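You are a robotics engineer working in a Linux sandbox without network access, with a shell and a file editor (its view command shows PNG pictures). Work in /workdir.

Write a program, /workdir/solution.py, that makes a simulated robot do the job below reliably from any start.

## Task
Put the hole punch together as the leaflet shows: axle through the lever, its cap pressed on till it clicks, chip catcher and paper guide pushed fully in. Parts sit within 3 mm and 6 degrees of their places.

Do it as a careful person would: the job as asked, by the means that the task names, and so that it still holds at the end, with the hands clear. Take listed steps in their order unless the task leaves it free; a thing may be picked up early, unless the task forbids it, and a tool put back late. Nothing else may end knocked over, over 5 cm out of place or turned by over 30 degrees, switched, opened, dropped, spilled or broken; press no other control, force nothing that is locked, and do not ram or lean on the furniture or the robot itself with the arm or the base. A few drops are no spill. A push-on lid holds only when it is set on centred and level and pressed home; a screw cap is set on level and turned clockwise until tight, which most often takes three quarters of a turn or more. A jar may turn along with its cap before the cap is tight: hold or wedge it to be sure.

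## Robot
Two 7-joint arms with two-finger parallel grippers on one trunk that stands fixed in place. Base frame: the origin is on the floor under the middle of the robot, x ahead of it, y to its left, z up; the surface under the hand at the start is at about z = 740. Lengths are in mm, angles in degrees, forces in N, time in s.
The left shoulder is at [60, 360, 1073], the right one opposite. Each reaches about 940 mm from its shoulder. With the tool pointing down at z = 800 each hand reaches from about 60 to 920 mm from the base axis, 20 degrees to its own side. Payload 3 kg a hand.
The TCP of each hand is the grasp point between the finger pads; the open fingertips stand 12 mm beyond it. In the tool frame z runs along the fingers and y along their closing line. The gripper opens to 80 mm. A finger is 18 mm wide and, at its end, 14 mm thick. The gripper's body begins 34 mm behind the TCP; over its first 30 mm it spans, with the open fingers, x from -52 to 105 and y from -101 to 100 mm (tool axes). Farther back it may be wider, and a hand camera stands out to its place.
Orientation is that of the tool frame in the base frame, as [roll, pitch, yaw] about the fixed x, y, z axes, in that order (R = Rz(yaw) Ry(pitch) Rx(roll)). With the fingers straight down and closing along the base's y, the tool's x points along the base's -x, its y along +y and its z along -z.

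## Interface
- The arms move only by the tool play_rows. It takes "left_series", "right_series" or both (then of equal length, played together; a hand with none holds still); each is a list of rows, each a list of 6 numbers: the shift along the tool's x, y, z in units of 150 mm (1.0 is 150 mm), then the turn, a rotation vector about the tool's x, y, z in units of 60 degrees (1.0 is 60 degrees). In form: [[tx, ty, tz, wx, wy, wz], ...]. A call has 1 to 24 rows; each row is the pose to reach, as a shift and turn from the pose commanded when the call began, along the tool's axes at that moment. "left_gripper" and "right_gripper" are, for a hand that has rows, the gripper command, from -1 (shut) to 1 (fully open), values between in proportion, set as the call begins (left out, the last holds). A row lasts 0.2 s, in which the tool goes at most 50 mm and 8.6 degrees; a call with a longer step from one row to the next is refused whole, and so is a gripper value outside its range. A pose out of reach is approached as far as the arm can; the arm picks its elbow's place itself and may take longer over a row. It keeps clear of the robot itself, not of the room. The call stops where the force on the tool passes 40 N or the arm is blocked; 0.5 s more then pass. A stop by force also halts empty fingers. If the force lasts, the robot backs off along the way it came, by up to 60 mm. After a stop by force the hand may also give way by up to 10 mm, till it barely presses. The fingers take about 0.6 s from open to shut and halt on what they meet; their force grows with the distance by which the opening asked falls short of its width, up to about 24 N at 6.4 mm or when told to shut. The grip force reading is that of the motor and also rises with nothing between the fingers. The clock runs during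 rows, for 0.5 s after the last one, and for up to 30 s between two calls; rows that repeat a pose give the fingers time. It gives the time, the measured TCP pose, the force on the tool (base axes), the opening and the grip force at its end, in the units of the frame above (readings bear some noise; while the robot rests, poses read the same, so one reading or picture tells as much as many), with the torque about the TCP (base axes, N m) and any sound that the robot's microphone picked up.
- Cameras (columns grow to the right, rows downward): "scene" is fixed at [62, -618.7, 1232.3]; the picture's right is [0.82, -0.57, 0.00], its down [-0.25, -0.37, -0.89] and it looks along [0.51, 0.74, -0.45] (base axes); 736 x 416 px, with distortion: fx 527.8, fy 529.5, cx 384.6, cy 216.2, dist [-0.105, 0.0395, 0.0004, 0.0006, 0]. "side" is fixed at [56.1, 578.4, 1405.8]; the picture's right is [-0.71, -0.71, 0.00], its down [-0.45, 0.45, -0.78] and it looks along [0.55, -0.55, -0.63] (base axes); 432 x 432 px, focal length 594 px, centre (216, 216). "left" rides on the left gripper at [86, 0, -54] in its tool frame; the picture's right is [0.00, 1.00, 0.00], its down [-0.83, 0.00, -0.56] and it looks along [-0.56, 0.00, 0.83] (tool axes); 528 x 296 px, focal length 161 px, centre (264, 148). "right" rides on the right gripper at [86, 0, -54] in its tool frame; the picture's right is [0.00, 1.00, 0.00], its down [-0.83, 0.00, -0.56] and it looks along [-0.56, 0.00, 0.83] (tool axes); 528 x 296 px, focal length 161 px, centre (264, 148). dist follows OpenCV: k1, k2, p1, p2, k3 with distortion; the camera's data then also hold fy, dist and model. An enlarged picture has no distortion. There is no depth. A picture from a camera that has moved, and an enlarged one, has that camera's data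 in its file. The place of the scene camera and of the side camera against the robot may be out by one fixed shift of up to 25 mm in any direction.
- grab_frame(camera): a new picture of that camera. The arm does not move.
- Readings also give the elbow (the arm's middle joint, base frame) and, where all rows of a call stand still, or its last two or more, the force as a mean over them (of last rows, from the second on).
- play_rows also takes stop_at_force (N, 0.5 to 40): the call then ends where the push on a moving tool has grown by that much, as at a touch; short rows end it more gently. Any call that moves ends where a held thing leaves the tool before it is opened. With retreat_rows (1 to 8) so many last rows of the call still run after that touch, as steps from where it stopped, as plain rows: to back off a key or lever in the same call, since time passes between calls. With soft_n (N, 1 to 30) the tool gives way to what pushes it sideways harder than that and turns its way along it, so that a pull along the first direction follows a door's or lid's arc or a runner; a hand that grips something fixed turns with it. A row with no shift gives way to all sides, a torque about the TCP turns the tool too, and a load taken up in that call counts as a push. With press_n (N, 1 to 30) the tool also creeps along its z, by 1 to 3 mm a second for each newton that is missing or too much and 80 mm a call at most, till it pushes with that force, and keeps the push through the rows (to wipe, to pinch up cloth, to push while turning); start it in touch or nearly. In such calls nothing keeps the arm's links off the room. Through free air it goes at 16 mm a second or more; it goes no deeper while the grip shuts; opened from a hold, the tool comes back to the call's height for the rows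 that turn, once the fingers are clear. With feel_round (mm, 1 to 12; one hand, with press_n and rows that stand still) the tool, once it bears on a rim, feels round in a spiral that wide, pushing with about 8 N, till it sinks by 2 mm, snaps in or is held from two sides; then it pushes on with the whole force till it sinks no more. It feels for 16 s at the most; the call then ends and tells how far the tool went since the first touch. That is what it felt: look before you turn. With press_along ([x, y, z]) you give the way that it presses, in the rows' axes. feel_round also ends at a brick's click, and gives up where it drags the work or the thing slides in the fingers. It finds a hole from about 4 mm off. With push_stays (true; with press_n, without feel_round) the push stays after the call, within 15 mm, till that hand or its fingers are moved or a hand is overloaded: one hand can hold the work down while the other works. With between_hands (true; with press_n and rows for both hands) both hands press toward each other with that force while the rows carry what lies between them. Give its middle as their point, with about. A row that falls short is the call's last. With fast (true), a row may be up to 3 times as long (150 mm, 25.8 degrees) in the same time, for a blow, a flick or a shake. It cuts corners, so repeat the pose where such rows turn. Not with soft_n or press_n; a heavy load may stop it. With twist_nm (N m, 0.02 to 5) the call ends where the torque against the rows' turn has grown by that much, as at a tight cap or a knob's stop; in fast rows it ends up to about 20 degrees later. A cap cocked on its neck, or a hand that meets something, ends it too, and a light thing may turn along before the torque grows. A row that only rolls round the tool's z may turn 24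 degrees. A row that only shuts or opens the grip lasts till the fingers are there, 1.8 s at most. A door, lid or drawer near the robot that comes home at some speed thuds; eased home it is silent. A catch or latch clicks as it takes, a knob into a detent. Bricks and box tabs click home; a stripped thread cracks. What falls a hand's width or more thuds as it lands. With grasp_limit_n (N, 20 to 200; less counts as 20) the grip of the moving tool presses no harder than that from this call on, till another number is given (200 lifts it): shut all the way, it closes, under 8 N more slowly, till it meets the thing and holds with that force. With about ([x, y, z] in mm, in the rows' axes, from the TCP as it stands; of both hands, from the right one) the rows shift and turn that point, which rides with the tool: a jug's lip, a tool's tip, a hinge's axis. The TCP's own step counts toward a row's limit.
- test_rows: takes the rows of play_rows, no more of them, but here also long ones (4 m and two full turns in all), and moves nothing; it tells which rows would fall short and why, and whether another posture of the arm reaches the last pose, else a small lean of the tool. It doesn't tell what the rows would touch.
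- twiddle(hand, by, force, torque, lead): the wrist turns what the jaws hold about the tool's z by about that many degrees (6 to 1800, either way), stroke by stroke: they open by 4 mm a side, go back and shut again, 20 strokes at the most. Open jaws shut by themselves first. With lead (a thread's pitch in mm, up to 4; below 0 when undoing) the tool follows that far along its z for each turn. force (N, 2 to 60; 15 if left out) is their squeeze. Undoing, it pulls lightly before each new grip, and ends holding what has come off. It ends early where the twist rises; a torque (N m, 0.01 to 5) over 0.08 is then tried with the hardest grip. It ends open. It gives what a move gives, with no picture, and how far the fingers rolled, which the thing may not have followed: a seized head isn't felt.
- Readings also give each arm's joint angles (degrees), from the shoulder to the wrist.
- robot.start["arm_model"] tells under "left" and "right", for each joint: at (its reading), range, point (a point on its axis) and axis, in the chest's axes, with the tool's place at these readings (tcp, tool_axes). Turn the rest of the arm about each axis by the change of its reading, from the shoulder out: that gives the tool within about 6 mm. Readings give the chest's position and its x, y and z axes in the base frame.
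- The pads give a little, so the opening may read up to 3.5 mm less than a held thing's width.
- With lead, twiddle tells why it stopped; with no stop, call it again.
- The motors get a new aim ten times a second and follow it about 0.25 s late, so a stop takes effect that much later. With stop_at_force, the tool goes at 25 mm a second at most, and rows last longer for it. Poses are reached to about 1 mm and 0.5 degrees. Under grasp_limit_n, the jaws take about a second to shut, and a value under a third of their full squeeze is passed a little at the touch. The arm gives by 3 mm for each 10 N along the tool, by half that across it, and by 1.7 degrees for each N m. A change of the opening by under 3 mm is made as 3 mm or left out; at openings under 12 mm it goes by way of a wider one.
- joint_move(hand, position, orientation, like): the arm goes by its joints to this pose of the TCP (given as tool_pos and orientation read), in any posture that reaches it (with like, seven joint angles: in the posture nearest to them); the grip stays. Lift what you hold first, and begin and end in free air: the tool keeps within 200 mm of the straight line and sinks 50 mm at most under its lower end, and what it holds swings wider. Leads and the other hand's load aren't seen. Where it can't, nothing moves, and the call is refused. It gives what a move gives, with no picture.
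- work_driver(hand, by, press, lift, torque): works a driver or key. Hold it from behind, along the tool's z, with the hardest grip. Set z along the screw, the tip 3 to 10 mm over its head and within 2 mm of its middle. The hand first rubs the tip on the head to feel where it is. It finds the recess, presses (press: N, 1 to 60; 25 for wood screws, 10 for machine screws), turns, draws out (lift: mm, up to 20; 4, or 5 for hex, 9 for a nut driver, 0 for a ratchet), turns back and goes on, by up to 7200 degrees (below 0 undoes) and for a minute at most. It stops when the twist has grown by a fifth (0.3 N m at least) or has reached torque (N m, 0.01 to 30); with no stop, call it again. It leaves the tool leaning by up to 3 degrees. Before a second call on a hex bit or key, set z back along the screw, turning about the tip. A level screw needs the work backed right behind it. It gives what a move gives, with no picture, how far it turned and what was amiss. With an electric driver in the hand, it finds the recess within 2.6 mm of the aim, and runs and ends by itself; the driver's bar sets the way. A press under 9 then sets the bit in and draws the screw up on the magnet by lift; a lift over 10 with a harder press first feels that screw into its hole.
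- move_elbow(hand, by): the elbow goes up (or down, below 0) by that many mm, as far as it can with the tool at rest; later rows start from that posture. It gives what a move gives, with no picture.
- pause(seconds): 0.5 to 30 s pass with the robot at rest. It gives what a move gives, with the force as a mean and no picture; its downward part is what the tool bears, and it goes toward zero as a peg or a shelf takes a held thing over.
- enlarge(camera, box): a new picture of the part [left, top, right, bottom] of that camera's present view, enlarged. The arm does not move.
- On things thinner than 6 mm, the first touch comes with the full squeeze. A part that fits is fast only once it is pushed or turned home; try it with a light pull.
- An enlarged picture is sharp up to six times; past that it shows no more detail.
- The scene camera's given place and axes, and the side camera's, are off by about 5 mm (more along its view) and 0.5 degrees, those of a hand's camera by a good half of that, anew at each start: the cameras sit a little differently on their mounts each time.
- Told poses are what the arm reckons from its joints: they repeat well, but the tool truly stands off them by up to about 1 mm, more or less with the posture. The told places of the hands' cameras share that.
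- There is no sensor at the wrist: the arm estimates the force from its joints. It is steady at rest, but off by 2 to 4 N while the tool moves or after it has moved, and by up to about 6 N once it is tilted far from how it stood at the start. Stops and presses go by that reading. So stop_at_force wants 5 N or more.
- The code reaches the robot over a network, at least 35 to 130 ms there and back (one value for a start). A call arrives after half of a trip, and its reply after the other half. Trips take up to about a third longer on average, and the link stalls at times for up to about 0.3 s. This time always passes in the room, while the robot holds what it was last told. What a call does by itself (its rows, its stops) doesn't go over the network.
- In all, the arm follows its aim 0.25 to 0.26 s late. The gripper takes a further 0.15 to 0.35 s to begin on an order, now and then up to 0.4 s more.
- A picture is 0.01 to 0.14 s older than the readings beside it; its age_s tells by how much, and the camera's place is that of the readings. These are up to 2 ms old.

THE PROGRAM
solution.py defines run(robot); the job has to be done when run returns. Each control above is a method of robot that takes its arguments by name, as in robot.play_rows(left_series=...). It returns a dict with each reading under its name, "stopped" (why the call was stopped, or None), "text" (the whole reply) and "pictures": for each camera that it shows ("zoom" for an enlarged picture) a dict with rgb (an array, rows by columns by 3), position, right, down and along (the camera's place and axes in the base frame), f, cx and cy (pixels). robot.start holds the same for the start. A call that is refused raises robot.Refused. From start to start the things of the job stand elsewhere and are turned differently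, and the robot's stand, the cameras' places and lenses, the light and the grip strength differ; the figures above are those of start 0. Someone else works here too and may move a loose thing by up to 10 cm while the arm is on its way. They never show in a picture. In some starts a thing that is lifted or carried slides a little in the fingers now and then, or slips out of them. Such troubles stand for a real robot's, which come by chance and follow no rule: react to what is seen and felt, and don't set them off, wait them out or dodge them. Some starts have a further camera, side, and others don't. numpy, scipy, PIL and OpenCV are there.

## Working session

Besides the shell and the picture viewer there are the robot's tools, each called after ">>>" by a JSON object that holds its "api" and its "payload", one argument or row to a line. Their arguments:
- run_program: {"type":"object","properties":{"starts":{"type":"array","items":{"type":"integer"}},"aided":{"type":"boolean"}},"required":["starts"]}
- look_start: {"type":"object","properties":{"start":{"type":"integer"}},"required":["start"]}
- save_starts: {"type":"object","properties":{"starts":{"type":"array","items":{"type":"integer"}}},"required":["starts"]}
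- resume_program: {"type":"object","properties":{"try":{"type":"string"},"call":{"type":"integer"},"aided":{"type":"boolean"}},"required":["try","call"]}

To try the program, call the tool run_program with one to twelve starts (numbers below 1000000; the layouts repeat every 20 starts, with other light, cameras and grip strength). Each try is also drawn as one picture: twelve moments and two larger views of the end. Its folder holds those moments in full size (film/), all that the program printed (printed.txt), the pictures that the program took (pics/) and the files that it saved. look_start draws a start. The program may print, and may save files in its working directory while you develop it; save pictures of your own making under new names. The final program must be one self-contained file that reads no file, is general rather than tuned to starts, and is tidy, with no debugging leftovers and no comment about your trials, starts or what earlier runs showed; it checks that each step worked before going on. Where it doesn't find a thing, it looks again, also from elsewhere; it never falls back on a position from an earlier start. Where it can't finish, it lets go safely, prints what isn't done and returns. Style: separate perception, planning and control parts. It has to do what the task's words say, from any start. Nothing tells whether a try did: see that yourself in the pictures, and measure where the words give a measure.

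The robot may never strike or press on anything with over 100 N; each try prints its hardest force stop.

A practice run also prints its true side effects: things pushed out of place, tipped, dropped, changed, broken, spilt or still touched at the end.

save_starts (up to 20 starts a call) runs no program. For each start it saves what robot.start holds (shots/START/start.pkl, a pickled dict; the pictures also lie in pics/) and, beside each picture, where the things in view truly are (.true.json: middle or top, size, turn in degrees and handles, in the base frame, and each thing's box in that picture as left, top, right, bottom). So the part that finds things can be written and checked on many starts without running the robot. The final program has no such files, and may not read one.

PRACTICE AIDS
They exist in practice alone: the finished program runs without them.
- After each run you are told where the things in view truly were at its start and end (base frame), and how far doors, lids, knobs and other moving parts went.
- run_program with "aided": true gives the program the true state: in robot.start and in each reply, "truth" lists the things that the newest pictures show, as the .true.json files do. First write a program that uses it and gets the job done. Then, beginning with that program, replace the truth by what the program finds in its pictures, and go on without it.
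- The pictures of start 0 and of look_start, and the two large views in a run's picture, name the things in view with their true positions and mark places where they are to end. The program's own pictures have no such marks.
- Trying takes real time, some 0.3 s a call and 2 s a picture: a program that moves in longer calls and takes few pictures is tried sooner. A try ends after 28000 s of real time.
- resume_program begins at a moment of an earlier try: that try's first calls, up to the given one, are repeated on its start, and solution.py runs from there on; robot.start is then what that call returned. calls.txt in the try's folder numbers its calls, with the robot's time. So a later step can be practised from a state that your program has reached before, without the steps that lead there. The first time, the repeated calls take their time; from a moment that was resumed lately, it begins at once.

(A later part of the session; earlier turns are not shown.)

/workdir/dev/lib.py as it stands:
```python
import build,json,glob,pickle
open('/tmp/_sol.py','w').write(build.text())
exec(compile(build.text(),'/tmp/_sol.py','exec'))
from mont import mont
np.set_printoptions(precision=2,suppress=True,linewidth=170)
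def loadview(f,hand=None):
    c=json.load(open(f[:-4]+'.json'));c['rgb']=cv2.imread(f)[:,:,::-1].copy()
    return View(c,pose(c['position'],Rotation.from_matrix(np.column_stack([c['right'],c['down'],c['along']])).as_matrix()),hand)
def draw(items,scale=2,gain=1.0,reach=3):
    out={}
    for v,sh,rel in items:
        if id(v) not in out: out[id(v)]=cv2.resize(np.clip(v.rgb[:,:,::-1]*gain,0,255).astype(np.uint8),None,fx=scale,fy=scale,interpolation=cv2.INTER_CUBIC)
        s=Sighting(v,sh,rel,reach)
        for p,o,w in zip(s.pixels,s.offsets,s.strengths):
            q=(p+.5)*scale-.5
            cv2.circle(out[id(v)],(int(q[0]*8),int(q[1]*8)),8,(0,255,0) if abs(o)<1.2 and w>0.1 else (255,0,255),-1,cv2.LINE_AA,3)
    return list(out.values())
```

```bash
cd /workdir/dev; cat src/20_edges.py; cat dbg.py; cat mock.py
```

```text
# ======================================================================================================================
# Perception: pictures and the fitting of shapes to their edges
# ======================================================================================================================

CHANCE = 0.2
DRIFT, STEADY = np.repeat([1.0, 0.15], 3), np.repeat([0.2, 0.1], 3)


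def sample(image, pixels):
    """The image's values at a two-dimensional array of pixels."""
    return cv2.remap(image, pixels.astype(np.float32), None, cv2.INTER_LINEAR, borderMode=cv2.BORDER_REPLICATE)


def tint(name, rgb):
    """Whether colours, balanced so that the table is grey, are of the named kind."""
    red, green, blue = np.moveaxis(rgb + 0.04, -1, 0)
    if name == "red":
        return (red > 1.7 * green) & (red > 1.7 * blue)
    if name == "gold":
        return (blue < 0.56 * green) & (green > 0.66 * red)
    if name == "blue":
        return (blue > 1.45 * red) & (blue > 1.15 * green)
    if name == "teal":
        return (green > 1.45 * red) & (blue < 1.15 * green)
    plain = np.abs(np.log(red / blue)) + np.abs(np.log(green ** 2 / red / blue)) < 0.42
    return plain & (green < 0.62) if name == "black" else plain


def grain(rgb):
    """How the grain of a picture grows with its brightness."""
    return np.sqrt(rgb.mean(axis=-1) + 8) / 8


def edge_field(rgb):
    """Each pixel's edge as a complex number: its strength (0 to 1), and twice the angle of its normal."""
    slopes = np.gradient(rgb, axis=1) + 1j * np.gradient(rgb, axis=0)
    doubled = (slopes ** 2).sum(axis=2) / grain(rgb) ** 2
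    size = np.abs(doubled).astype(np.float32)
    field = doubled / (cv2.dilate(size, np.ones((3, 3))) + max(20 * np.median(size), 6))
    return (cv2.GaussianBlur(np.dstack([field.real, field.imag]), (0, 0), 0.7) @ (1, 1j)).astype(np.complex64)


def hidden(points, eye, blockers, own=None):
    """Whether any of the shapes, other than the points' own, lies between each point and the eye."""
    result = np.zeros(len(points), bool)
    rays = unit(points - eye)
    for shape, place in blockers:
        middle = apply(place, shape.middle) - eye
        near = np.flatnonzero(np.linalg.norm(np.cross(rays, middle), axis=1) < shape.extent)
        if shape is not own and len(near):
            back = inverse(place)
            result[near] |= shape.hides(apply(back, points[near]), apply(back, eye))
    return result


class Layer:
    """An image in which edges are sought."""

    def __init__(self, rgb):
        self.rgb, self.fields = rgb, {}
        self.smooth = cv2.GaussianBlur(rgb, (0, 0), 0.8)
        slope = np.linalg.norm(cv2.blur(self.smooth[:, 2:] - self.smooth[:, :-2], (1, 5)), axis=2) / 2
        self.noise = max(float(np.percentile(slope / grain(self.smooth[:, 1:-1]), 40)), 0.3)

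    def edges(self, shrink):
        """The edge field of the picture made smaller by a whole factor."""
        if shrink not in self.fields:
            height, width = np.array(self.rgb.shape[:2]) // shrink
            small = cv2.resize(self.rgb[:height * shrink, :width * shrink], (width, height), interpolation=cv2.INTER_AREA)
            self.fields[shrink] = edge_field(cv2.GaussianBlur(small, (0, 0), 0.8))
        return self.fields[shrink]

    def edges_near(self, pixels, normals, reach, stride):
        """Offsets and strengths (0 to 1) of the edges that cross each normal within a reach, at a stride of pixels."""
        if ("smooth", stride) not in self.fields:
            self.fields["smooth", stride] = cv2.GaussianBlur(self.rgb, (0, 0), 0.8 * stride)
        count = int(np.ceil(reach / stride)) + 2
        steps = np.arange(-count, count + 1) * stride
        sideways = normals[:, None, ::-1] * (stride, -stride)
        lines = pixels[:, None] + normals[:, None] * steps[:, None]
        profile = sum(sample(self.fields["smooth", stride], lines + k * sideways) for k in (-2.4, -1.2, 0, 1.2, 2.4))
        slope = np.linalg.norm(profile[:, 2:] - profile[:, :-2], axis=2) / 10
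        before, here, after = slope[:, :-2], slope[:, 1:-1], slope[:, 2:]
        peak = (here >= before) & (here > after)
        offsets = steps[2:-2] + np.where(peak, 0.5 * stride * (before - after) / np.minimum(before - 2 * here + after, -1e-6), 0)
        contrast = np.maximum(here / self.noise / grain(profile[:, 2:-2] / 5) - 1.8, 0)
        return offsets, peak * contrast / (contrast + 3)


class View(Layer):
    """A picture, its camera, and the shapes that are known to stand in its way.

    `tools` holds both hands' poses at that time; pictures from one posture of an arm have the same `station`.
    """

    def __init__(self, picture, camera=None, tools=None, station=None, blockers=()):
        super().__init__(np.asarray(picture["rgb"], np.float32))
        self.camera, self.tools, self.station, self.blockers = camera, tools, station, blockers
        self.focal = picture["f"]
        self.centre = np.array([picture["cx"], picture["cy"]]) - 0.5
        self.size = np.array(self.rgb.shape[1::-1])

    @property
    def matte(self):
        """The picture with most of its brightness taken out, so that gleams and shadows fade and colours stay."""
        if "matte" not in self.fields:
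            self.fields["matte"] = Layer(self.rgb * (110 / (self.rgb.mean(axis=2, keepdims=True) + 10)) ** 0.85)
        return self.fields["matte"]

    def tinted(self, name):
        if name not in self.fields:
            self.fields[name] = cv2.blur(tint(name, self.smooth / self.grey).astype(np.float32), (3, 3))
        return self.fields[name]

    def pixels(self, local):
        return self.centre + self.focal * local[..., :2] / np.maximum(local[..., 2:], 1e-3)

    def project(self, points):
        return self.pixels(apply(inverse(self.camera), points))

    def holds(self, pixels, border=3):
        return np.all((pixels >= border) & (pixels <= self.size - 1 - border), axis=-1)

    def rays(self, pixels):
        flat = (np.asarray(pixels, float) - self.centre) / self.focal
        return unit(np.concatenate([flat, np.ones_like(flat[..., :1])], axis=-1) @ self.camera[:3, :3].T)

    def on_level(self, pixels, height):
        """Where the pixels' rays meet a horizontal plane."""
        rays, eye = self.rays(pixels), self.camera[:3, 3]
        return eye + rays * (height - eye[2]) / np.minimum(rays[..., 2:], -1e-3)

    def grey(self):
        """The colour that the most nearly neutral part of the picture has."""
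        pixels = self.smooth[::6, ::6].reshape(-1, 3) + 1
        cast = np.ptp(np.log(pixels), axis=1)
        return np.median(pixels[cast <= max(0.3, np.percentile(cast, 10))], axis=0)


class Outline:
    """The edge samples of a shape that a view shows."""

    def __init__(self, view, shape, relative):
        """`relative` is the shape's pose in the camera's frame."""
        self.view, self.layer = view, view.matte if shape.shiny else view
        self.shape, self.relative = shape, relative
        eye = inverse(relative)[:3, 3]
        points = shape.edge_points(eye)
        local = apply(relative, points)
        pixels = view.pixels(local)
        tangents = (view.pixels(local + 0.01 * shape.tangents @ relative[:3, :3].T) - pixels) / 0.01
        length = np.linalg.norm(tangents, axis=1) * local[:, 2] / view.focal
        chosen = np.flatnonzero(view.holds(pixels) & (local[:, 2] > 20) & (length > 0.25))
        chosen = chosen[~shape.hides(points[chosen], eye)]
        self.chosen = chosen[~hidden(apply(view.camera, local[chosen]), view.camera[:3, 3], view.blockers, shape)]
        self.points, self.pixels = points[self.chosen], pixels[self.chosen]
        self.normals = unit(tangents[self.chosen, ::-1] * (1, -1))
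        self.sharp = self.chosen < shape.sharp
        self.lengths = length[self.chosen] * shape.spacing
        self.scale = view.focal / (np.median(local[self.chosen, 2]) if len(self.chosen) else 200)

    def slide(self, radius, colour=None):
        """Slides the outline by up to so many mm: the most evidence for it, the share of it seen there, and the shift."""
        if len(self.chosen) < 5:
            return 0.0, 0.0, np.zeros(2)
        shrink = max(1, round(self.scale / 1.8))
        steps = np.arange(-int(radius * self.scale / shrink), int(radius * self.scale / shrink) + 1)
        shifts = np.array(list(itertools.product(steps, steps)))
        shares, length = self.edge_shares(self.pixels + shrink * shifts[:, None], shrink)
        if colour:
            filled, area = self.colour_shares(shifts * shrink, colour)
            shares = shares * np.minimum(1, filled / (0.45 if colour == "grey" else 0.75))
            length = length + (0 if colour == "grey" else 0.3 * area * filled)
        evidence = (shares - CHANCE) * length
        best = evidence.argmax()
        return evidence[best], shares[best], shifts[best] * shrink

    def colour_shares(self, shifts, colour):
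        """For each shift, the share of the shape's area that has the colour; and that area."""
        cell = max(2.0, self.shape.extent / 15)
        local = apply(self.relative, self.shape.skin(cell))
        pixels = self.view.pixels(local)
        blocked = hidden(apply(self.view.camera, local), self.view.camera[:3, 3], self.view.blockers, self.shape)
        pixels = pixels[self.view.holds(pixels) & ~blocked]
        pixels = pixels[np.unique(np.round(pixels / self.scale / cell) @ (1, 1j), return_index=True)[1]]
        if not len(pixels):
            return np.zeros(len(shifts)), 0.0
        pixels = pixels.mean(axis=0) + 0.92 * (pixels - pixels.mean(axis=0))
        return sample(self.view.tinted(colour), pixels + shifts[:, None]).mean(axis=1), len(pixels) * cell ** 2

    def edge_shares(self, pixels, shrink):
        """For each placing of the samples, the share of the outline that edges bear out; and the outline's length.

        Edges along and across the outline's main direction must both be there, so that a mere line counts little.
        """
        field = self.layer.edges(shrink)
        spots = np.clip((pixels + 0.5) / shrink, 0, np.array(field.shape[::-1]) - 1).astype(int)
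        apart = (self.pixels[:, None] - self.pixels) / self.scale
        twins = np.exp(-np.einsum("ijk,ik->ij", apart, self.normals) ** 2 - (apart ** 2).sum(axis=2) / 16)
        crowd = twins * (self.normals @ self.normals.T) ** 2 @ self.lengths / (4 * np.sqrt(np.pi))
        weights = self.lengths / np.maximum(crowd, 1)
        doubled = (self.normals @ (1, -1j)) ** 2
        lengthwise = (1 + np.cos(np.angle(doubled) - np.angle(weights @ doubled))) / 2
        support = (field[spots[..., 1], spots[..., 0]] * doubled).real
        shares = [np.maximum(support @ (weights * part), 0) / (weights @ part + 1) for part in (lengthwise, 1 - lengthwise)]
        length = weights @ np.where(self.sharp, 1, 0.4)
        return np.sqrt(shares[0] * shares[1]) * weights.sum() / length, length


class Sighting(Outline):
    """An outline with each sample matched to an edge of the picture."""

    def __init__(self, view, shape, relative, distance):
        """Edges are sought within the distance, in mm."""
        super().__init__(view, shape, relative)
        stride = max(1, round(2 * self.scale / shape.detail) / 2)
        self.reach = reach = max(distance * self.scale, 2.5 * stride)
        self.offsets = self.strengths = np.zeros(0)
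        if len(self.chosen):
            offsets, strengths = self.layer.edges_near(self.pixels, self.normals, reach, stride)
            best = np.argmax(strengths * np.exp(-0.5 * (offsets / (0.6 * reach)) ** 2), axis=1)[:, None]
            self.offsets = np.take_along_axis(offsets, best, 1)[:, 0]
            self.strengths = np.take_along_axis(strengths, best, 1)[:, 0] * self.sharp

    def misses(self, shape, relative):
        """How far, in pixels, the samples are from their edges with the shape at this pose."""
        points = shape.edge_points(inverse(relative)[:3, 3], self.chosen)
        moved = self.view.pixels(apply(relative, points)) - self.pixels
        return np.sum(moved * self.normals, axis=1) - self.offsets


def fit_edges(arrange, spreads, distances, start=None):
    """Finds the numbers that lay shapes onto the edges of pictures.

    `arrange(numbers)` lists (view, shape, pose in the camera's frame); `spreads` tell how far from zero each number
    is expected to be; `distances` are how far edges are sought in each round.
    """
    spreads = np.asarray(spreads, float)
    numbers = np.zeros(len(spreads)) if start is None else np.array(start, float)
    for distance in distances:
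        items = arrange(numbers)
        sightings = [Sighting(*item, distance) for item in items]
        misses = np.concatenate([-s.offsets for s in sightings])
        strengths = np.concatenate([s.strengths * s.shape.trust for s in sightings])
        reach = np.concatenate([np.full(len(s.offsets), s.reach) for s in sightings])
        columns = []
        for probe in np.eye(len(numbers)) * 0.01:
            moved = [s.misses(new[1], new[2]) if new[1] is not old[1] or np.any(new[2] != old[2]) else -s.offsets
                     for s, old, new in zip(sightings, items, arrange(numbers + probe))]
            columns.append((np.concatenate(moved) - misses) / 0.01)
        slopes = np.array(columns).T
        step = np.zeros(len(numbers))
        for scale in (0.8, 0.45, 0.3):
            weights = strengths / (1 + ((misses + slopes @ step) / (scale * reach)) ** 2) ** 2 / (0.7 + 0.35 * reach) ** 2
            normal = slopes.T @ (slopes * weights[:, None]) + np.diag(spreads ** -2.0)
            step = -np.linalg.solve(normal, slopes.T @ (weights * misses) + numbers / spreads ** 2)
        numbers = numbers + step
    return numbers


class Body:
    """A shape whose pose is sought; with a hand, the pose is relative to that hand's tool.

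    The spreads tell how far it may be off along and about the axes of the base, at the shape's middle, or of the tool.
    """

    def __init__(self, shape, place, spreads, hand=None):
        self.shape, self.pose, self.spreads, self.hand = shape, place, spreads, hand

    def moved(self, six):
        pivot = np.zeros(3) if self.hand else apply(self.pose, self.shape.middle)
        return shifted(nudge(six) @ shifted(self.pose, -pivot), pivot)

    def carrier(self, view):
        """The frame in which the pose is given, as seen from the view's camera."""
        return inverse(view.camera) @ (view.tools[self.hand] if self.hand else np.eye(4))

    def outline(self, view):
        return Outline(view, self.shape, self.carrier(view) @ self.pose)

    def search(self, views, limits, steps, blur, doubt=0.05):
        """Moves to the best of a grid of poses; `doubt` is the share of the evidence that is lost at each limit."""
        axes = [np.arange(-int(limit / step), int(limit / step) + 1) * step for limit, step in zip(limits, steps)]
        sixes = np.array(list(itertools.product(*axes)))
        weights = np.exp(-doubt * np.sum((sixes / np.maximum(limits, 1)) ** 2, axis=1))
        return self.choose(views, np.array([self.moved(six) for six in sixes]), blur, weights)

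    def choose(self, views, poses, blur, weights=1.0):
        """Moves to the best of the poses and returns the evidence for it; edges count within about `blur` mm."""
        evidence = np.zeros(len(poses))
        for view in views:
            outline = self.outline(view)
            if len(outline.chosen) >= 5:
                relative = self.carrier(view) @ poses
                pixels = view.pixels(outline.points @ relative[:, :3, :3].transpose(0, 2, 1) + relative[:, None, :3, 3])
                shares, length = outline.edge_shares(pixels, max(1, round(outline.scale * blur / 1.5)))
                evidence += shares * length
        self.pose = poses[np.argmax(evidence * weights)]
        return evidence.max()

    def share(self, views):
        """The share of the visible outline that the pictures bear out."""
        outlines = [self.outline(view) for view in views]
        weights = [outline.lengths.sum() for outline in outlines]
        return np.dot([outline.slide(0.6)[1] for outline in outlines], weights) / max(sum(weights), 30)


def refine(views, bodies, distances, trusted=None):
    """Fits bodies to pictures together, and returns the views with their cameras corrected.

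    A camera's place is off a little with each posture of its arm; the trusted station is the reference.
    """
    stations = list(dict.fromkeys(view.station for view in views))
    carriers = [[body.carrier(view) for body in bodies] for view in views]

    def arrange(numbers):
        sixes = numbers.reshape(-1, 6)
        places = [body.moved(six) for body, six in zip(bodies, sixes)]
        drifts = dict(zip(stations, map(nudge, sixes[len(bodies):])))
        return [(view, body.shape, drifts[view.station] @ carrier @ place)
                for view, row in zip(views, carriers) for body, carrier, place in zip(bodies, row, places)]

    spreads = [body.spreads for body in bodies] + [STEADY if station == trusted else DRIFT for station in stations]
    sixes = fit_edges(arrange, np.concatenate(spreads), distances).reshape(-1, 6)
    for body, six in zip(bodies, sixes):
        body.pose = body.moved(six)
    views = [copy.copy(view) for view in views]
    for view in views:
        view.camera = view.camera @ inverse(nudge(sixes[len(bodies) + stations.index(view.station)]))
    return views

# ---- development tracing
import time, pickle, traceback, os
np.set_printoptions(precision=2, suppress=True, linewidth=200)
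_T0 = time.time(); _N = [0]; _LOG = []
_F = open('trace.txt', 'w')
def _say(*a): print('[%d|%.0f]' % (_N[0], time.time() - _T0), *a, flush=True, file=_F)
def _desc(T):
    l, y = lean_and_yaw(T); z = T[:3, 2]
    return '%s lean%.0f@%.0f yaw%.0f' % (np.round(T[:3, 3]).astype(int), np.linalg.norm(l), np.degrees(np.arctan2(z[1], z[0])), y)
def _wrap(cls, name, after=None, before=None):
    f = getattr(cls, name) if cls else globals()[name]
    def g(*a, **k):
        b = before(*a, **k) if before else None
        r = f(*a, **k)
        if after: after(r, b, *a, **k)
        return r
    if cls: setattr(cls, name, g)
    else: globals()[name] = g
def _draw(views, bodies, name):
    ims = []
    for v in views:
        im = np.clip(v.rgb[:, :, ::-1] * min(2.0, 120 / v.rgb.mean()), 0, 255).astype(np.uint8).copy()
        for b in bodies:
            s = Sighting(v, b.shape, b.carrier(v) @ b.pose, 0.3)
            for p, o, w in zip(s.pixels, s.offsets, s.strengths):
                cv2.circle(im, (int(p[0] * 8), int(p[1] * 8)), 7, (0, 255, 0) if abs(o) < 1.3 and w > 0.1 else (255, 0, 255), -1, cv2.LINE_AA, 3)
        ims.append(cv2.resize(im, (528, 296))[::-1, ::-1])
    cols = min(3, len(ims)); ims += [0 * ims[0]] * (-len(ims) % cols)
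    cv2.imwrite('d%03d_%s.jpg' % (_N[0], name), np.vstack([np.hstack(ims[i:i + cols]) for i in range(0, len(ims), cols)]), [1, 90])
_KIND = {id(s): k for k, s in SHAPES.items()}
def _pack(v):
    return dict(rgb=np.clip(v.rgb, 0, 255).astype(np.uint8), f=v.focal, cx=v.centre[0] + .5, cy=v.centre[1] + .5, camera=v.camera, tools=v.tools, station=id(v.station),
                blockers=[(_KIND.get(id(s)) or 2 * np.abs(s.corners[:, 1]).min(), p) for s, p in v.blockers])
_KEEP = []
def _keep(kind, views, **k):
    _KEEP.extend(v.station for v in views)
    pickle.dump(dict(views=[_pack(v) for v in views], **k), open('v%03d_%s.pkl' % (_N[0], kind), 'wb'))
def _scene(sc): return (sc.frame, sc.board, sc.leaflet, sc.clutter, [(t.kind, t.pose, t.seat is not None) for t in sc.things])
def _call(r, b, arm, control, **k):
    _N[0] += 1
    snd = [l for l in arm.reply['text'].split('\n') if 'sound' in l.lower() or 'short' in l.lower() or 'reach' in l.lower()]
    r = r and r[:70]
    if r or snd or 'stop_at_force' in k and k['stop_at_force'] > 10 or 'position' in k:
        _say('  call', arm.hand, {a: v for a, v in k.items() if 'series' not in a}, 'stopped:', r, snd, arm.tool[:3, 3], 'F', arm.force, 'Fo', arm.other.force, 'w', arm.opening)
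    if k.get('stop_at_force', 0) > 22 and 'TEXT' not in _LAST: _LAST['TEXT'] = 1; _say(arm.reply['text'], list(arm.reply))
    if any('reach' in l for l in snd): _say('   angles', arm.angles, arm.other.angles, 'gap', (np.linalg.norm(arm.kinematics.balls(arm.angles)[0][:, None] - arm.other.kinematics.balls(arm.other.angles)[0], axis=2) - Kinematics.RADII[:, None] - Kinematics.RADII).min())
_wrap(Arm, 'call', _call)
def _count(*a, **k): _N[0] += 1
_wrap(Arm, 'enlargement', _count); _wrap(Arm, 'wide_view', _count)
_wrap(Arm, 'calibrate', lambda r, b, a: _say('mount', a.hand, as_six(inverse(MOUNT) @ a.mount)))
_wrap(Arm, 'reach', lambda r, b, a, t, *x, **k: max(gap(a.tool, t)) > 0.6 and _say('  reach left', as_six(inverse(t) @ a.tool), 'F', a.force))
_wrap(Arm, 'jaws', lambda r, b, a, o: o == 0 and _say('  shut', a.hand, a.opening, a.reply[a.hand + '_finger_force']))
_wrap(Cell, 'survey', lambda r, b, c: _say('survey', as_six(c.scene.frame), ' '.join('%s%s %.2f' % (t.kind, np.round(t.middle).astype(int), t.share) for t in c.scene.things if t.seat is None)))
_LAST = {}
_wrap(None, 'refine', lambda r, b, v, bodies, *a, **k: _LAST.update(views=r, bodies=bodies, raw=v))
def _inspect(r, b, c, t):
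    _say('inspect', t.kind, r, t.middle, 'axis', t.pose[:3, 0], 'share %.2f' % t.share)
    _draw(_LAST['raw'], [Body(t.shape, t.pose, None)], 'inspect_' + t.kind); _keep('inspect', _LAST['raw'], part=t.kind, before=b, after=t.pose, scene=_scene(c.scene))
_wrap(Cell, 'inspect', _inspect, lambda c, t: t.pose)
def _plan(p, b, sc, arms, t, seats):
    pickle.dump((_scene(sc), t.kind, t.pose), open('p%03d_plan.pkl' % _N[0], 'wb'))
    _say('plan', t.kind, p and '%s %.1f %s -> %s g%s %s' % (p.arm.hand, p.cost, _desc(p.origin @ p.grasp), _desc(p.goal @ p.grasp), p.grasp[:3, 3], 'short %.0f' % p.short if p.seat else 'STAGING'))
_wrap(None, 'plan_transfer', _plan)
def _share(r, b, body, views):
    k = _KIND[id(body.shape)]
    _say('  share', k, '%.2f' % r, as_six(body.pose) if not body.hand else 'in hand %s' % np.r_[body.pose[:3, 3], body.pose[:3, 0]])
    if k != 'frame': _draw(views, _LAST['bodies'], k)
_wrap(Body, 'share', _share)
def _premeasure(c, arm, views):
    _keep('measure', views, frame=c.frame.pose, load=arm.load.pose, part=_KIND[id(arm.load.shape)], hand=arm.hand, trusted=id(arm.station), scene=_scene(c.scene))
    return c.frame.pose, arm.load.pose
_wrap(Assembly, 'measure', lambda r, b, c, arm, views: _say('measure dframe', as_six(inverse(b[0]) @ c.frame.pose), 'dload', as_six(arm.load.pose @ inverse(b[1])), 'part', (inverse(c.frame.pose) @ arm.tool @ arm.load.pose)[:3, [3, 0]].T.ravel()), _premeasure)
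_wrap(Cell, 'two_views', lambda r, b, c, *a: _LAST.update(two=r))
_examine0 = Assembly.examine
def _examine(c, t):
    seat, sc, p = t.seat, _scene(c.scene), t.pose
    try: _examine0(c, t)
    finally:
        _say('examine', t.kind, 'short %.1f share %.2f' % (t.short, t.share), as_six(inverse(c.frame.pose @ seat.pose) @ t.pose))
        _keep('examine', _LAST['two'], part=t.kind, before=p, after=t.pose, frame=c.frame.pose, scene=sc, seat=seat.pose)
Assembly.examine = _examine
def _searched(r, b, c, spot, kind):
    _say('search_at', spot, [(t.middle, round(t.share, 2), round(t.evidence)) for t in c.scene.loose(kind)])
_wrap(Cell, 'search_at', _searched)
SETBACKS = 4
_wrap(Cell, 'face', lambda r, b, c, arm, *a, **k: _say('  face', arm.hand, _desc(arm.tool)))
_wrap(Assembly, 'touch', lambda r, b, c, arm, *a, **k: _say('  touch', arm.hand, _desc(arm.tool), arm.force))
_wrap(Setback, '__init__', lambda r, b, e, *a: _say('SETBACK', *a))
_run = run
def run(robot):
    try: _run(robot)
    except Exception: _say(traceback.format_exc()[-900:])
# dry run of control flow with an ideal robot and no perception: python3 mock.py SCENE [failat..]
import sys,os,build,pickle
D='/tmp/mock'+sys.argv[1];os.makedirs(D,exist_ok=True)
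S=int(sys.argv[1]);FAIL=list(map(int,sys.argv[2:]))
SC=pickle.load(open(f'scene{S}.pkl','rb'));ST=pickle.load(open(f'../shots/{S%20}/start.pkl','rb'))
src=build.text(['dbg.py']);os.chdir(D);open(D+'/sol.py','w').write(src);exec(compile(src,D+'/sol.py','exec'))
_draw=lambda *a:None;_keep=lambda *a,**k:None
class R:
    class Refused(Exception): pass
    def __init__(s):
        s.start=ST;s.st=dict(ST);s.k={h:Kinematics(ST,h) for h in('left','right')};s.n=0
    def T(s,h): return pose(s.st[h+'_tool_pos'],Rotation.from_euler('xyz',s.st[h+'_orientation'],degrees=True).as_matrix())
    def set(s,h,T):
        a,ok=s.k[h].solve(T[None],np.array(s.st[h+'_joint angles']),12)
        s.st[h+'_joint angles']=a[0];s.st[h+'_tool_pos']=T[:3,3];s.st[h+'_orientation']=Rotation.from_matrix(T[:3,:3]).as_euler('xyz',degrees=True)
    def play_rows(s,**k):
        s.n+=1
        for h in('left','right'):
            if h+'_series' in k:
                T=s.T(h);rows=np.array(k[h+'_series'])*np.repeat([150,60],3);P=[T]+[T@nudge(r) for r in rows]
                for a,b in zip(P,P[1:]):
                    d,g=gap(a,b)
                    if d>50 or g>8.6: raise s.Refused('step %.1f %.1f'%(d,g))
                for p in P[1::3]+P[-1:]: s.set(h,p)
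                if h+'_gripper' in k: s.st[h+'_gripper_width']=(k[h+'_gripper']+1)*40 or W[0]
        return dict(s.st,stopped='mock' if s.n in FAIL else None,text='')
    def enlarge(s,camera,box):
        z=528/(box[2]-box[0]);return dict(pictures=dict(zoom=dict(rgb=np.random.randint(90,110,(296,528,3)),f=161*z,cx=(264-box[0])*z,cy=(148-box[1])*z)))
W=[0]
def survey(c):
    sc=c.scene
    if sc.board is None:
        sc.frame,sc.board,sc.leaflet,sc.clutter,th=SC;sc.things=[Thing(*t) for t in th]
        for a in c.arms: c.follow(a,between(a.tool,hand_pose(sc.board[:3,3]+(-20,a.side*170,380),0,-21)))
Cell.survey=survey
def recognise(scene,thing,views): thing.share=.5;_LAST.update(raw=views);return thing
Body.search=lambda *a:0
Body.choose=lambda b,v,p,bl,w:setattr(b,'pose',p[np.argmax(w)])
Body.share=lambda *a:.5
def refine(v,*a): _LAST.update(raw=v);return v
_pick=Assembly.pick
def pick(c,t,p):
    W[0]=p.width-1;_pick(c,t,p);W[0]=0
Assembly.pick=pick
run(R())
print(''.join(l[:170].rstrip()+'\n' for l in open('trace.txt') if not any(k in l for k in('face','inspect','measure','shut','examine','  call','left_','right_','chest'))))
```

```bash
cd /workdir; ls runs | tail -8; cat dev/ld.py dev/ed.py dev/build.py; cut -c1-170 runs/014_start17/trace.txt | head -75
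```

```text
013_start1
013_start11
013_start17
013_start2
014_start1
014_start11
014_start17
014_start2
from lib import *
def mkscene(t):
    sc=Scene();sc.frame,sc.board,sc.leaflet,sc.clutter,th=t
    for k,p,s in th:
        x=Thing(k,p);sc.things.append(x)
        if s: x.seat=min(SEATS[k],key=lambda q:np.linalg.norm((sc.frame@q.pose)[:3,3]-p[:3,3]))
    return sc
def mkviews(vs):
    return [View(v,v['camera'],v['tools'],v['station'],[(SHAPES[k] if isinstance(k,str) else fingers_shape(round(k)),p) for k,p in v['blockers']]) for v in vs]
def rl(run,name):
    f=sorted(glob.glob('/workdir/runs/'+run+'*/'+name+'*.pkl'))[-1];return pickle.load(open(f,'rb'))
def show(views,bodies,name='/tmp/m.png',cols=3):
    ims=[]
    for v in views:
        im=np.clip(v.rgb[:,:,::-1]*min(2.0,120/v.rgb.mean()),0,255).astype(np.uint8).copy()
        for b in bodies:
            s=Sighting(v,b.shape,b.carrier(v)@b.pose,0.3)
            for p,o,w in zip(s.pixels,s.offsets,s.strengths):
                cv2.circle(im,(int(p[0]*8),int(p[1]*8)),7,(0,255,0) if abs(o)<1.3 and w>0.1 else (255,0,255),-1,cv2.LINE_AA,3)
        ims.append(cv2.resize(im,(528,296))[::-1,::-1])
    return ims
def sheet(ims,cols=3,name='/tmp/m.png'):
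    ims=list(ims)+[0*ims[0]]*(-len(ims)%cols)
    cv2.imwrite(name,np.vstack([np.hstack(ims[i:i+cols]) for i in range(0,len(ims),cols)]))
def pic(run,n):
    f=glob.glob('/workdir/runs/%s*/pics/%03d_*.png'%(run,n))[0];c=json.load(open(f[:-4]+'.json'));c['rgb']=cv2.imread(f)[:,:,::-1].copy();return c
def told(c): return pose(c['position'],Rotation.from_matrix(np.column_stack([c['right'],c['down'],c['along']])).as_matrix())
def sub(f,*pairs):
    f='/workdir/dev/src/'+f if '/' not in f and f[0].isdigit() else f
    s=open(f).read()
    for a,b in zip(pairs[::2],pairs[1::2]):
        assert a in s,(f,a)
        s=s.replace(a,b)
    open(f,'w').write(s)
import sys,glob,os
D=os.path.dirname(os.path.abspath(__file__))
def text(extra=(),skip=()):
    t=''.join(open(f).read() for f in sorted(glob.glob(D+'/src/*.py')) if not any(k in f for k in skip))
    return t+''.join('\n'+open(f).read() for f in extra)
if __name__=='__main__':
    open(D+'/../solution.py','w').write(text(sys.argv[1:]))
[8|9] mount left [ 0.56  0.44 -1.77  0.05 -0.04 -0.24]
[16|18] mount right [ 1.69  3.98 -2.79  0.04  0.06 -0.06]
[38|48]   share frame 0.51 [631.15  34.92 747.93  -0.03  -0.01  -0.03]
[38|99] survey [631.15  34.92 747.93   0.     0.    -0.03] lever[666 207 770] 0.51 catcher[542 -88 761] 0.44 guide[471 234 762] 0.49 axle[ 706 -141  766] 0.32 pin[481 103
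[40|123]   face left [558  66 845] lean17@140 yaw-40
[43|132]   face left [553  70 846] lean28@141 yaw140
[44|134] inspect spring True [527.35  92.52 756.68] axis [0. 0. 1.] share 0.51
[44|154] plan spring left 0.6 [527  93 765] lean11@144 yaw-36 -> [646  75 810] lean11@-18 yaw162 g[17.75  0.    0.  ] short 0
[48|168]   share spring 0.31 [527.34  92.73 746.93 106.65 -34.65 106.65]
[52|173]   reach left [ 0.21  0.36  0.53  0.28 -0.05  0.1 ] F [-0.5  0.4 -0.2]
[53|174]   shut left 13.7 33.5
[58|198]   face right [722 -56 976] lean28@119 yaw120
[60|208]   face right [531 -21 975] lean28@41 yaw40
[61|210]   share frame 0.36 [629.03  35.46 748.37   0.06   0.07  -0.16]
[61|210]   share spring 0.28 in hand [-3.2   0.02 15.43  0.19 -0.   -0.98]
[61|210] measure dframe [-2.11  0.54  0.42  0.08  0.08 -0.12] dload [ 0.42  0.01 -1.46 -0.03  0.16 -0.01] part [15.93 39.8  65.27  0.    0.    1.  ]
[64|215]   reach left [0.01 1.08 0.55 0.31 0.42 0.06] F [-0.4  0.5 -1.1]
[69|222]   share frame 0.35 [629.2   35.43 748.43   0.03   0.01  -0.13]
[69|222]   share spring 0.25 in hand [-3.03  0.03 15.58  0.2  -0.   -0.98]
[69|222] measure dframe [ 0.18 -0.    0.07 -0.01 -0.07  0.02] dload [ 0.22  0.    0.16 -0.01 -0.17 -0.  ] part [15.53 40.   52.37  0.01  0.    1.  ]
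[77|241]   face left [617  52 913] lean17@41 yaw-140
[80|250]   face left [594  94 905] lean28@-20 yaw-20
[81|251]   share frame 0.47 [629.01  34.62 748.22   0.05   0.1   -0.09]
[81|251]   share spring 0.46 [644.12  74.86 792.85  -0.08 -89.89  -0.06]
[81|251] examine spring short 0.0 share 0.46 [0.03 0.3  0.03 0.   0.01 0.06]
[82|255]   face left [531  36 845] lean17@139 yaw-40
[85|264]   face left [526  40 846] lean28@140 yaw141
[86|267] inspect spring True [500.26  62.95 756.68] axis [0. 0. 1.] share 0.50
[86|273] plan spring left 0.6 [500  63 765] lean11@126 yaw-54 -> [644  -5 810] lean11@-0 yaw180 g[17.75  0.    0.  ] short 0
[90|285]   share spring 0.33 [500.15  62.84 746.93  94.83 -48.32  94.83]
[94|288]   reach left [-0.53  0.1  -0.53 -0.2  -0.05  0.  ] F [-2.4  0.2  0.4]
[95|290]   shut left 13.4 34.2
[100|308]   face right [ 528 -103  973] lean28@40 yaw40
[102|316]   face right [ 720 -135  974] lean28@120 yaw120
[103|318]   share frame 0.36 [629.41  35.54 748.51   0.05   0.07  -0.06]
[103|318]   share spring 0.35 in hand [-3.55  0.04 15.67  0.2  -0.   -0.98]
[103|318] measure dframe [0.34 0.96 0.49 0.07 0.08 0.02] dload [-0.52  0.03 -2.25 -0.02 -0.3  -0.  ] part [ 13.29 -40.96  65.79   0.    -0.     1.  ]
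[106|323]   reach left [ 0.25  0.58 -0.04  0.1  -0.17  0.02] F [-0.1  0.5 -0.7]
[111|330]   share frame 0.34 [628.65  36.36 747.89  -0.02   0.13   0.03]
[111|330]   share spring 0.28 in hand [-3.89  0.08 15.86  0.2  -0.   -0.98]
[111|330] measure dframe [-0.2  -0.04  0.2  -0.01  0.05  0.02] dload [-0.39  0.03  0.18 -0.03  0.17 -0.01] part [ 14.87 -40.03  52.33  -0.01   0.     1.  ]
[120|353]   face right [617  19 912] lean17@-40 yaw140
[122|359]   face right [604 -39 905] lean28@40 yaw40
[123|361]   share frame 0.38 [629.34  36.17 748.18   0.04  -0.01  -0.25]
[123|361]   share spring 0.48 [644.07  -3.84 793.74  -0.14 -90.04  -0.25]
[123|361] examine spring short 1.0 share 0.48 [ 0.98  0.09  0.09  0.   -0.03 -0.03]
[125|368]   face left [464 109 860] lean13@-20 yaw-20
[128|376]   face left [514 132 851] lean28@-140 yaw-140
[129|377] inspect pin True [480.53 103.68 752.52] axis [ 0.63 -0.75  0.22] share 0.47
[129|380] plan pin left 2.3 [494  88 764] lean32@130 yaw-50 -> [637  -4 821] lean45@-0 yaw-0 g[47.1  0.   7. ] short 0
[132|387]   share pin 0.52 [465.67 121.03 747.19  -5.57 -12.02 -49.53]
[137|393]   shut left 14.7 33.8
[141|408]   face right [ 720 -135  991] lean28@120 yaw120
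[143|414]   face right [699  15 974] lean13@-160 yaw-160
[144|415]   share frame 0.39 [630.21  35.69 748.53   0.03   0.09  -0.09]
[144|415]   share pin 0.39 in hand [30.98  0.43 35.65 -0.76 -0.01 -0.65]
[144|415] measure dframe [ 0.85 -0.56  0.65  0.04  0.13  0.15] dload [-0.12  0.07 -0.15 -0.35  4.16  0.25] part [ 10.93 -38.79  80.65   0.07  -0.     1.  ]
[150|422]   reach left [ 0.33  0.74  0.05  0.19 -0.07 -0.29] F [-0.3  0.5 -0.4]
[152|424]   share frame 0.39 [630.01  35.48 748.82   0.05   0.06  -0.08]
[152|425]   share pin 0.41 in hand [30.76  0.03 36.   -0.76  0.   -0.65]
[152|425] measure dframe [-0.21 -0.23  0.34  0.   -0.04  0.03] dload [-0.2   0.04  0.34  0.31 -0.02 -0.44] part [ 15.53 -39.71  68.51  -0.     0.02   1.  ]
[155|429]   reach left [-0.22 -0.99 -0.21  0.33 -0.15 -0.28] F [-0.6  0.7 -0.7]
[158|434]   reach left [ 0.52 -0.02 -0.45  0.05  0.45 -0.26] F [ 0.2  0.9 -0.8]
[160|436]   share frame 0.38 [629.74  35.69 748.62   0.05   0.14  -0.1 ]
[160|436]   share pin 0.37 in hand [30.46 -0.01 35.98 -0.75  0.   -0.66]
[160|436] measure dframe [-0.13  0.21  0.34 -0.01  0.03  0.02] dload [-0.16  0.01 -0.14  0.03 -0.23 -0.06] part [ 14.23 -40.45  48.95   0.     0.     1.  ]
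[163|440]   reach left [-0.08 -0.52  0.73  0.19  0.19 -0.22] F [ 0.3  0.6 -1.5]
[169|456]   face right [651  -2 934] lean2@-166 yaw20
[172|463]   face right [667   4 930] lean13@-160 yaw-160
[173|465]   share frame 0.34 [630.93  35.65 748.21  -0.07   0.03  -0.15]
[173|465]   share pin 0.54 [645.59  -4.3  774.88  -0.3  -90.9    0.07]
[173|465] examine pin short 0.4 share 0.54 [ 0.43  0.05  0.25  0.   -0.93  0.16]
[175|473]   face right [ 521 -216  861] lean2@123 yaw-60
[178|479]   face right [ 519 -225  860] lean13@101 yaw100
[179|481] inspect pin True [ 514.65 -207.62  753.74] axis [ 0.77 -0.62  0.14] share 0.45
```

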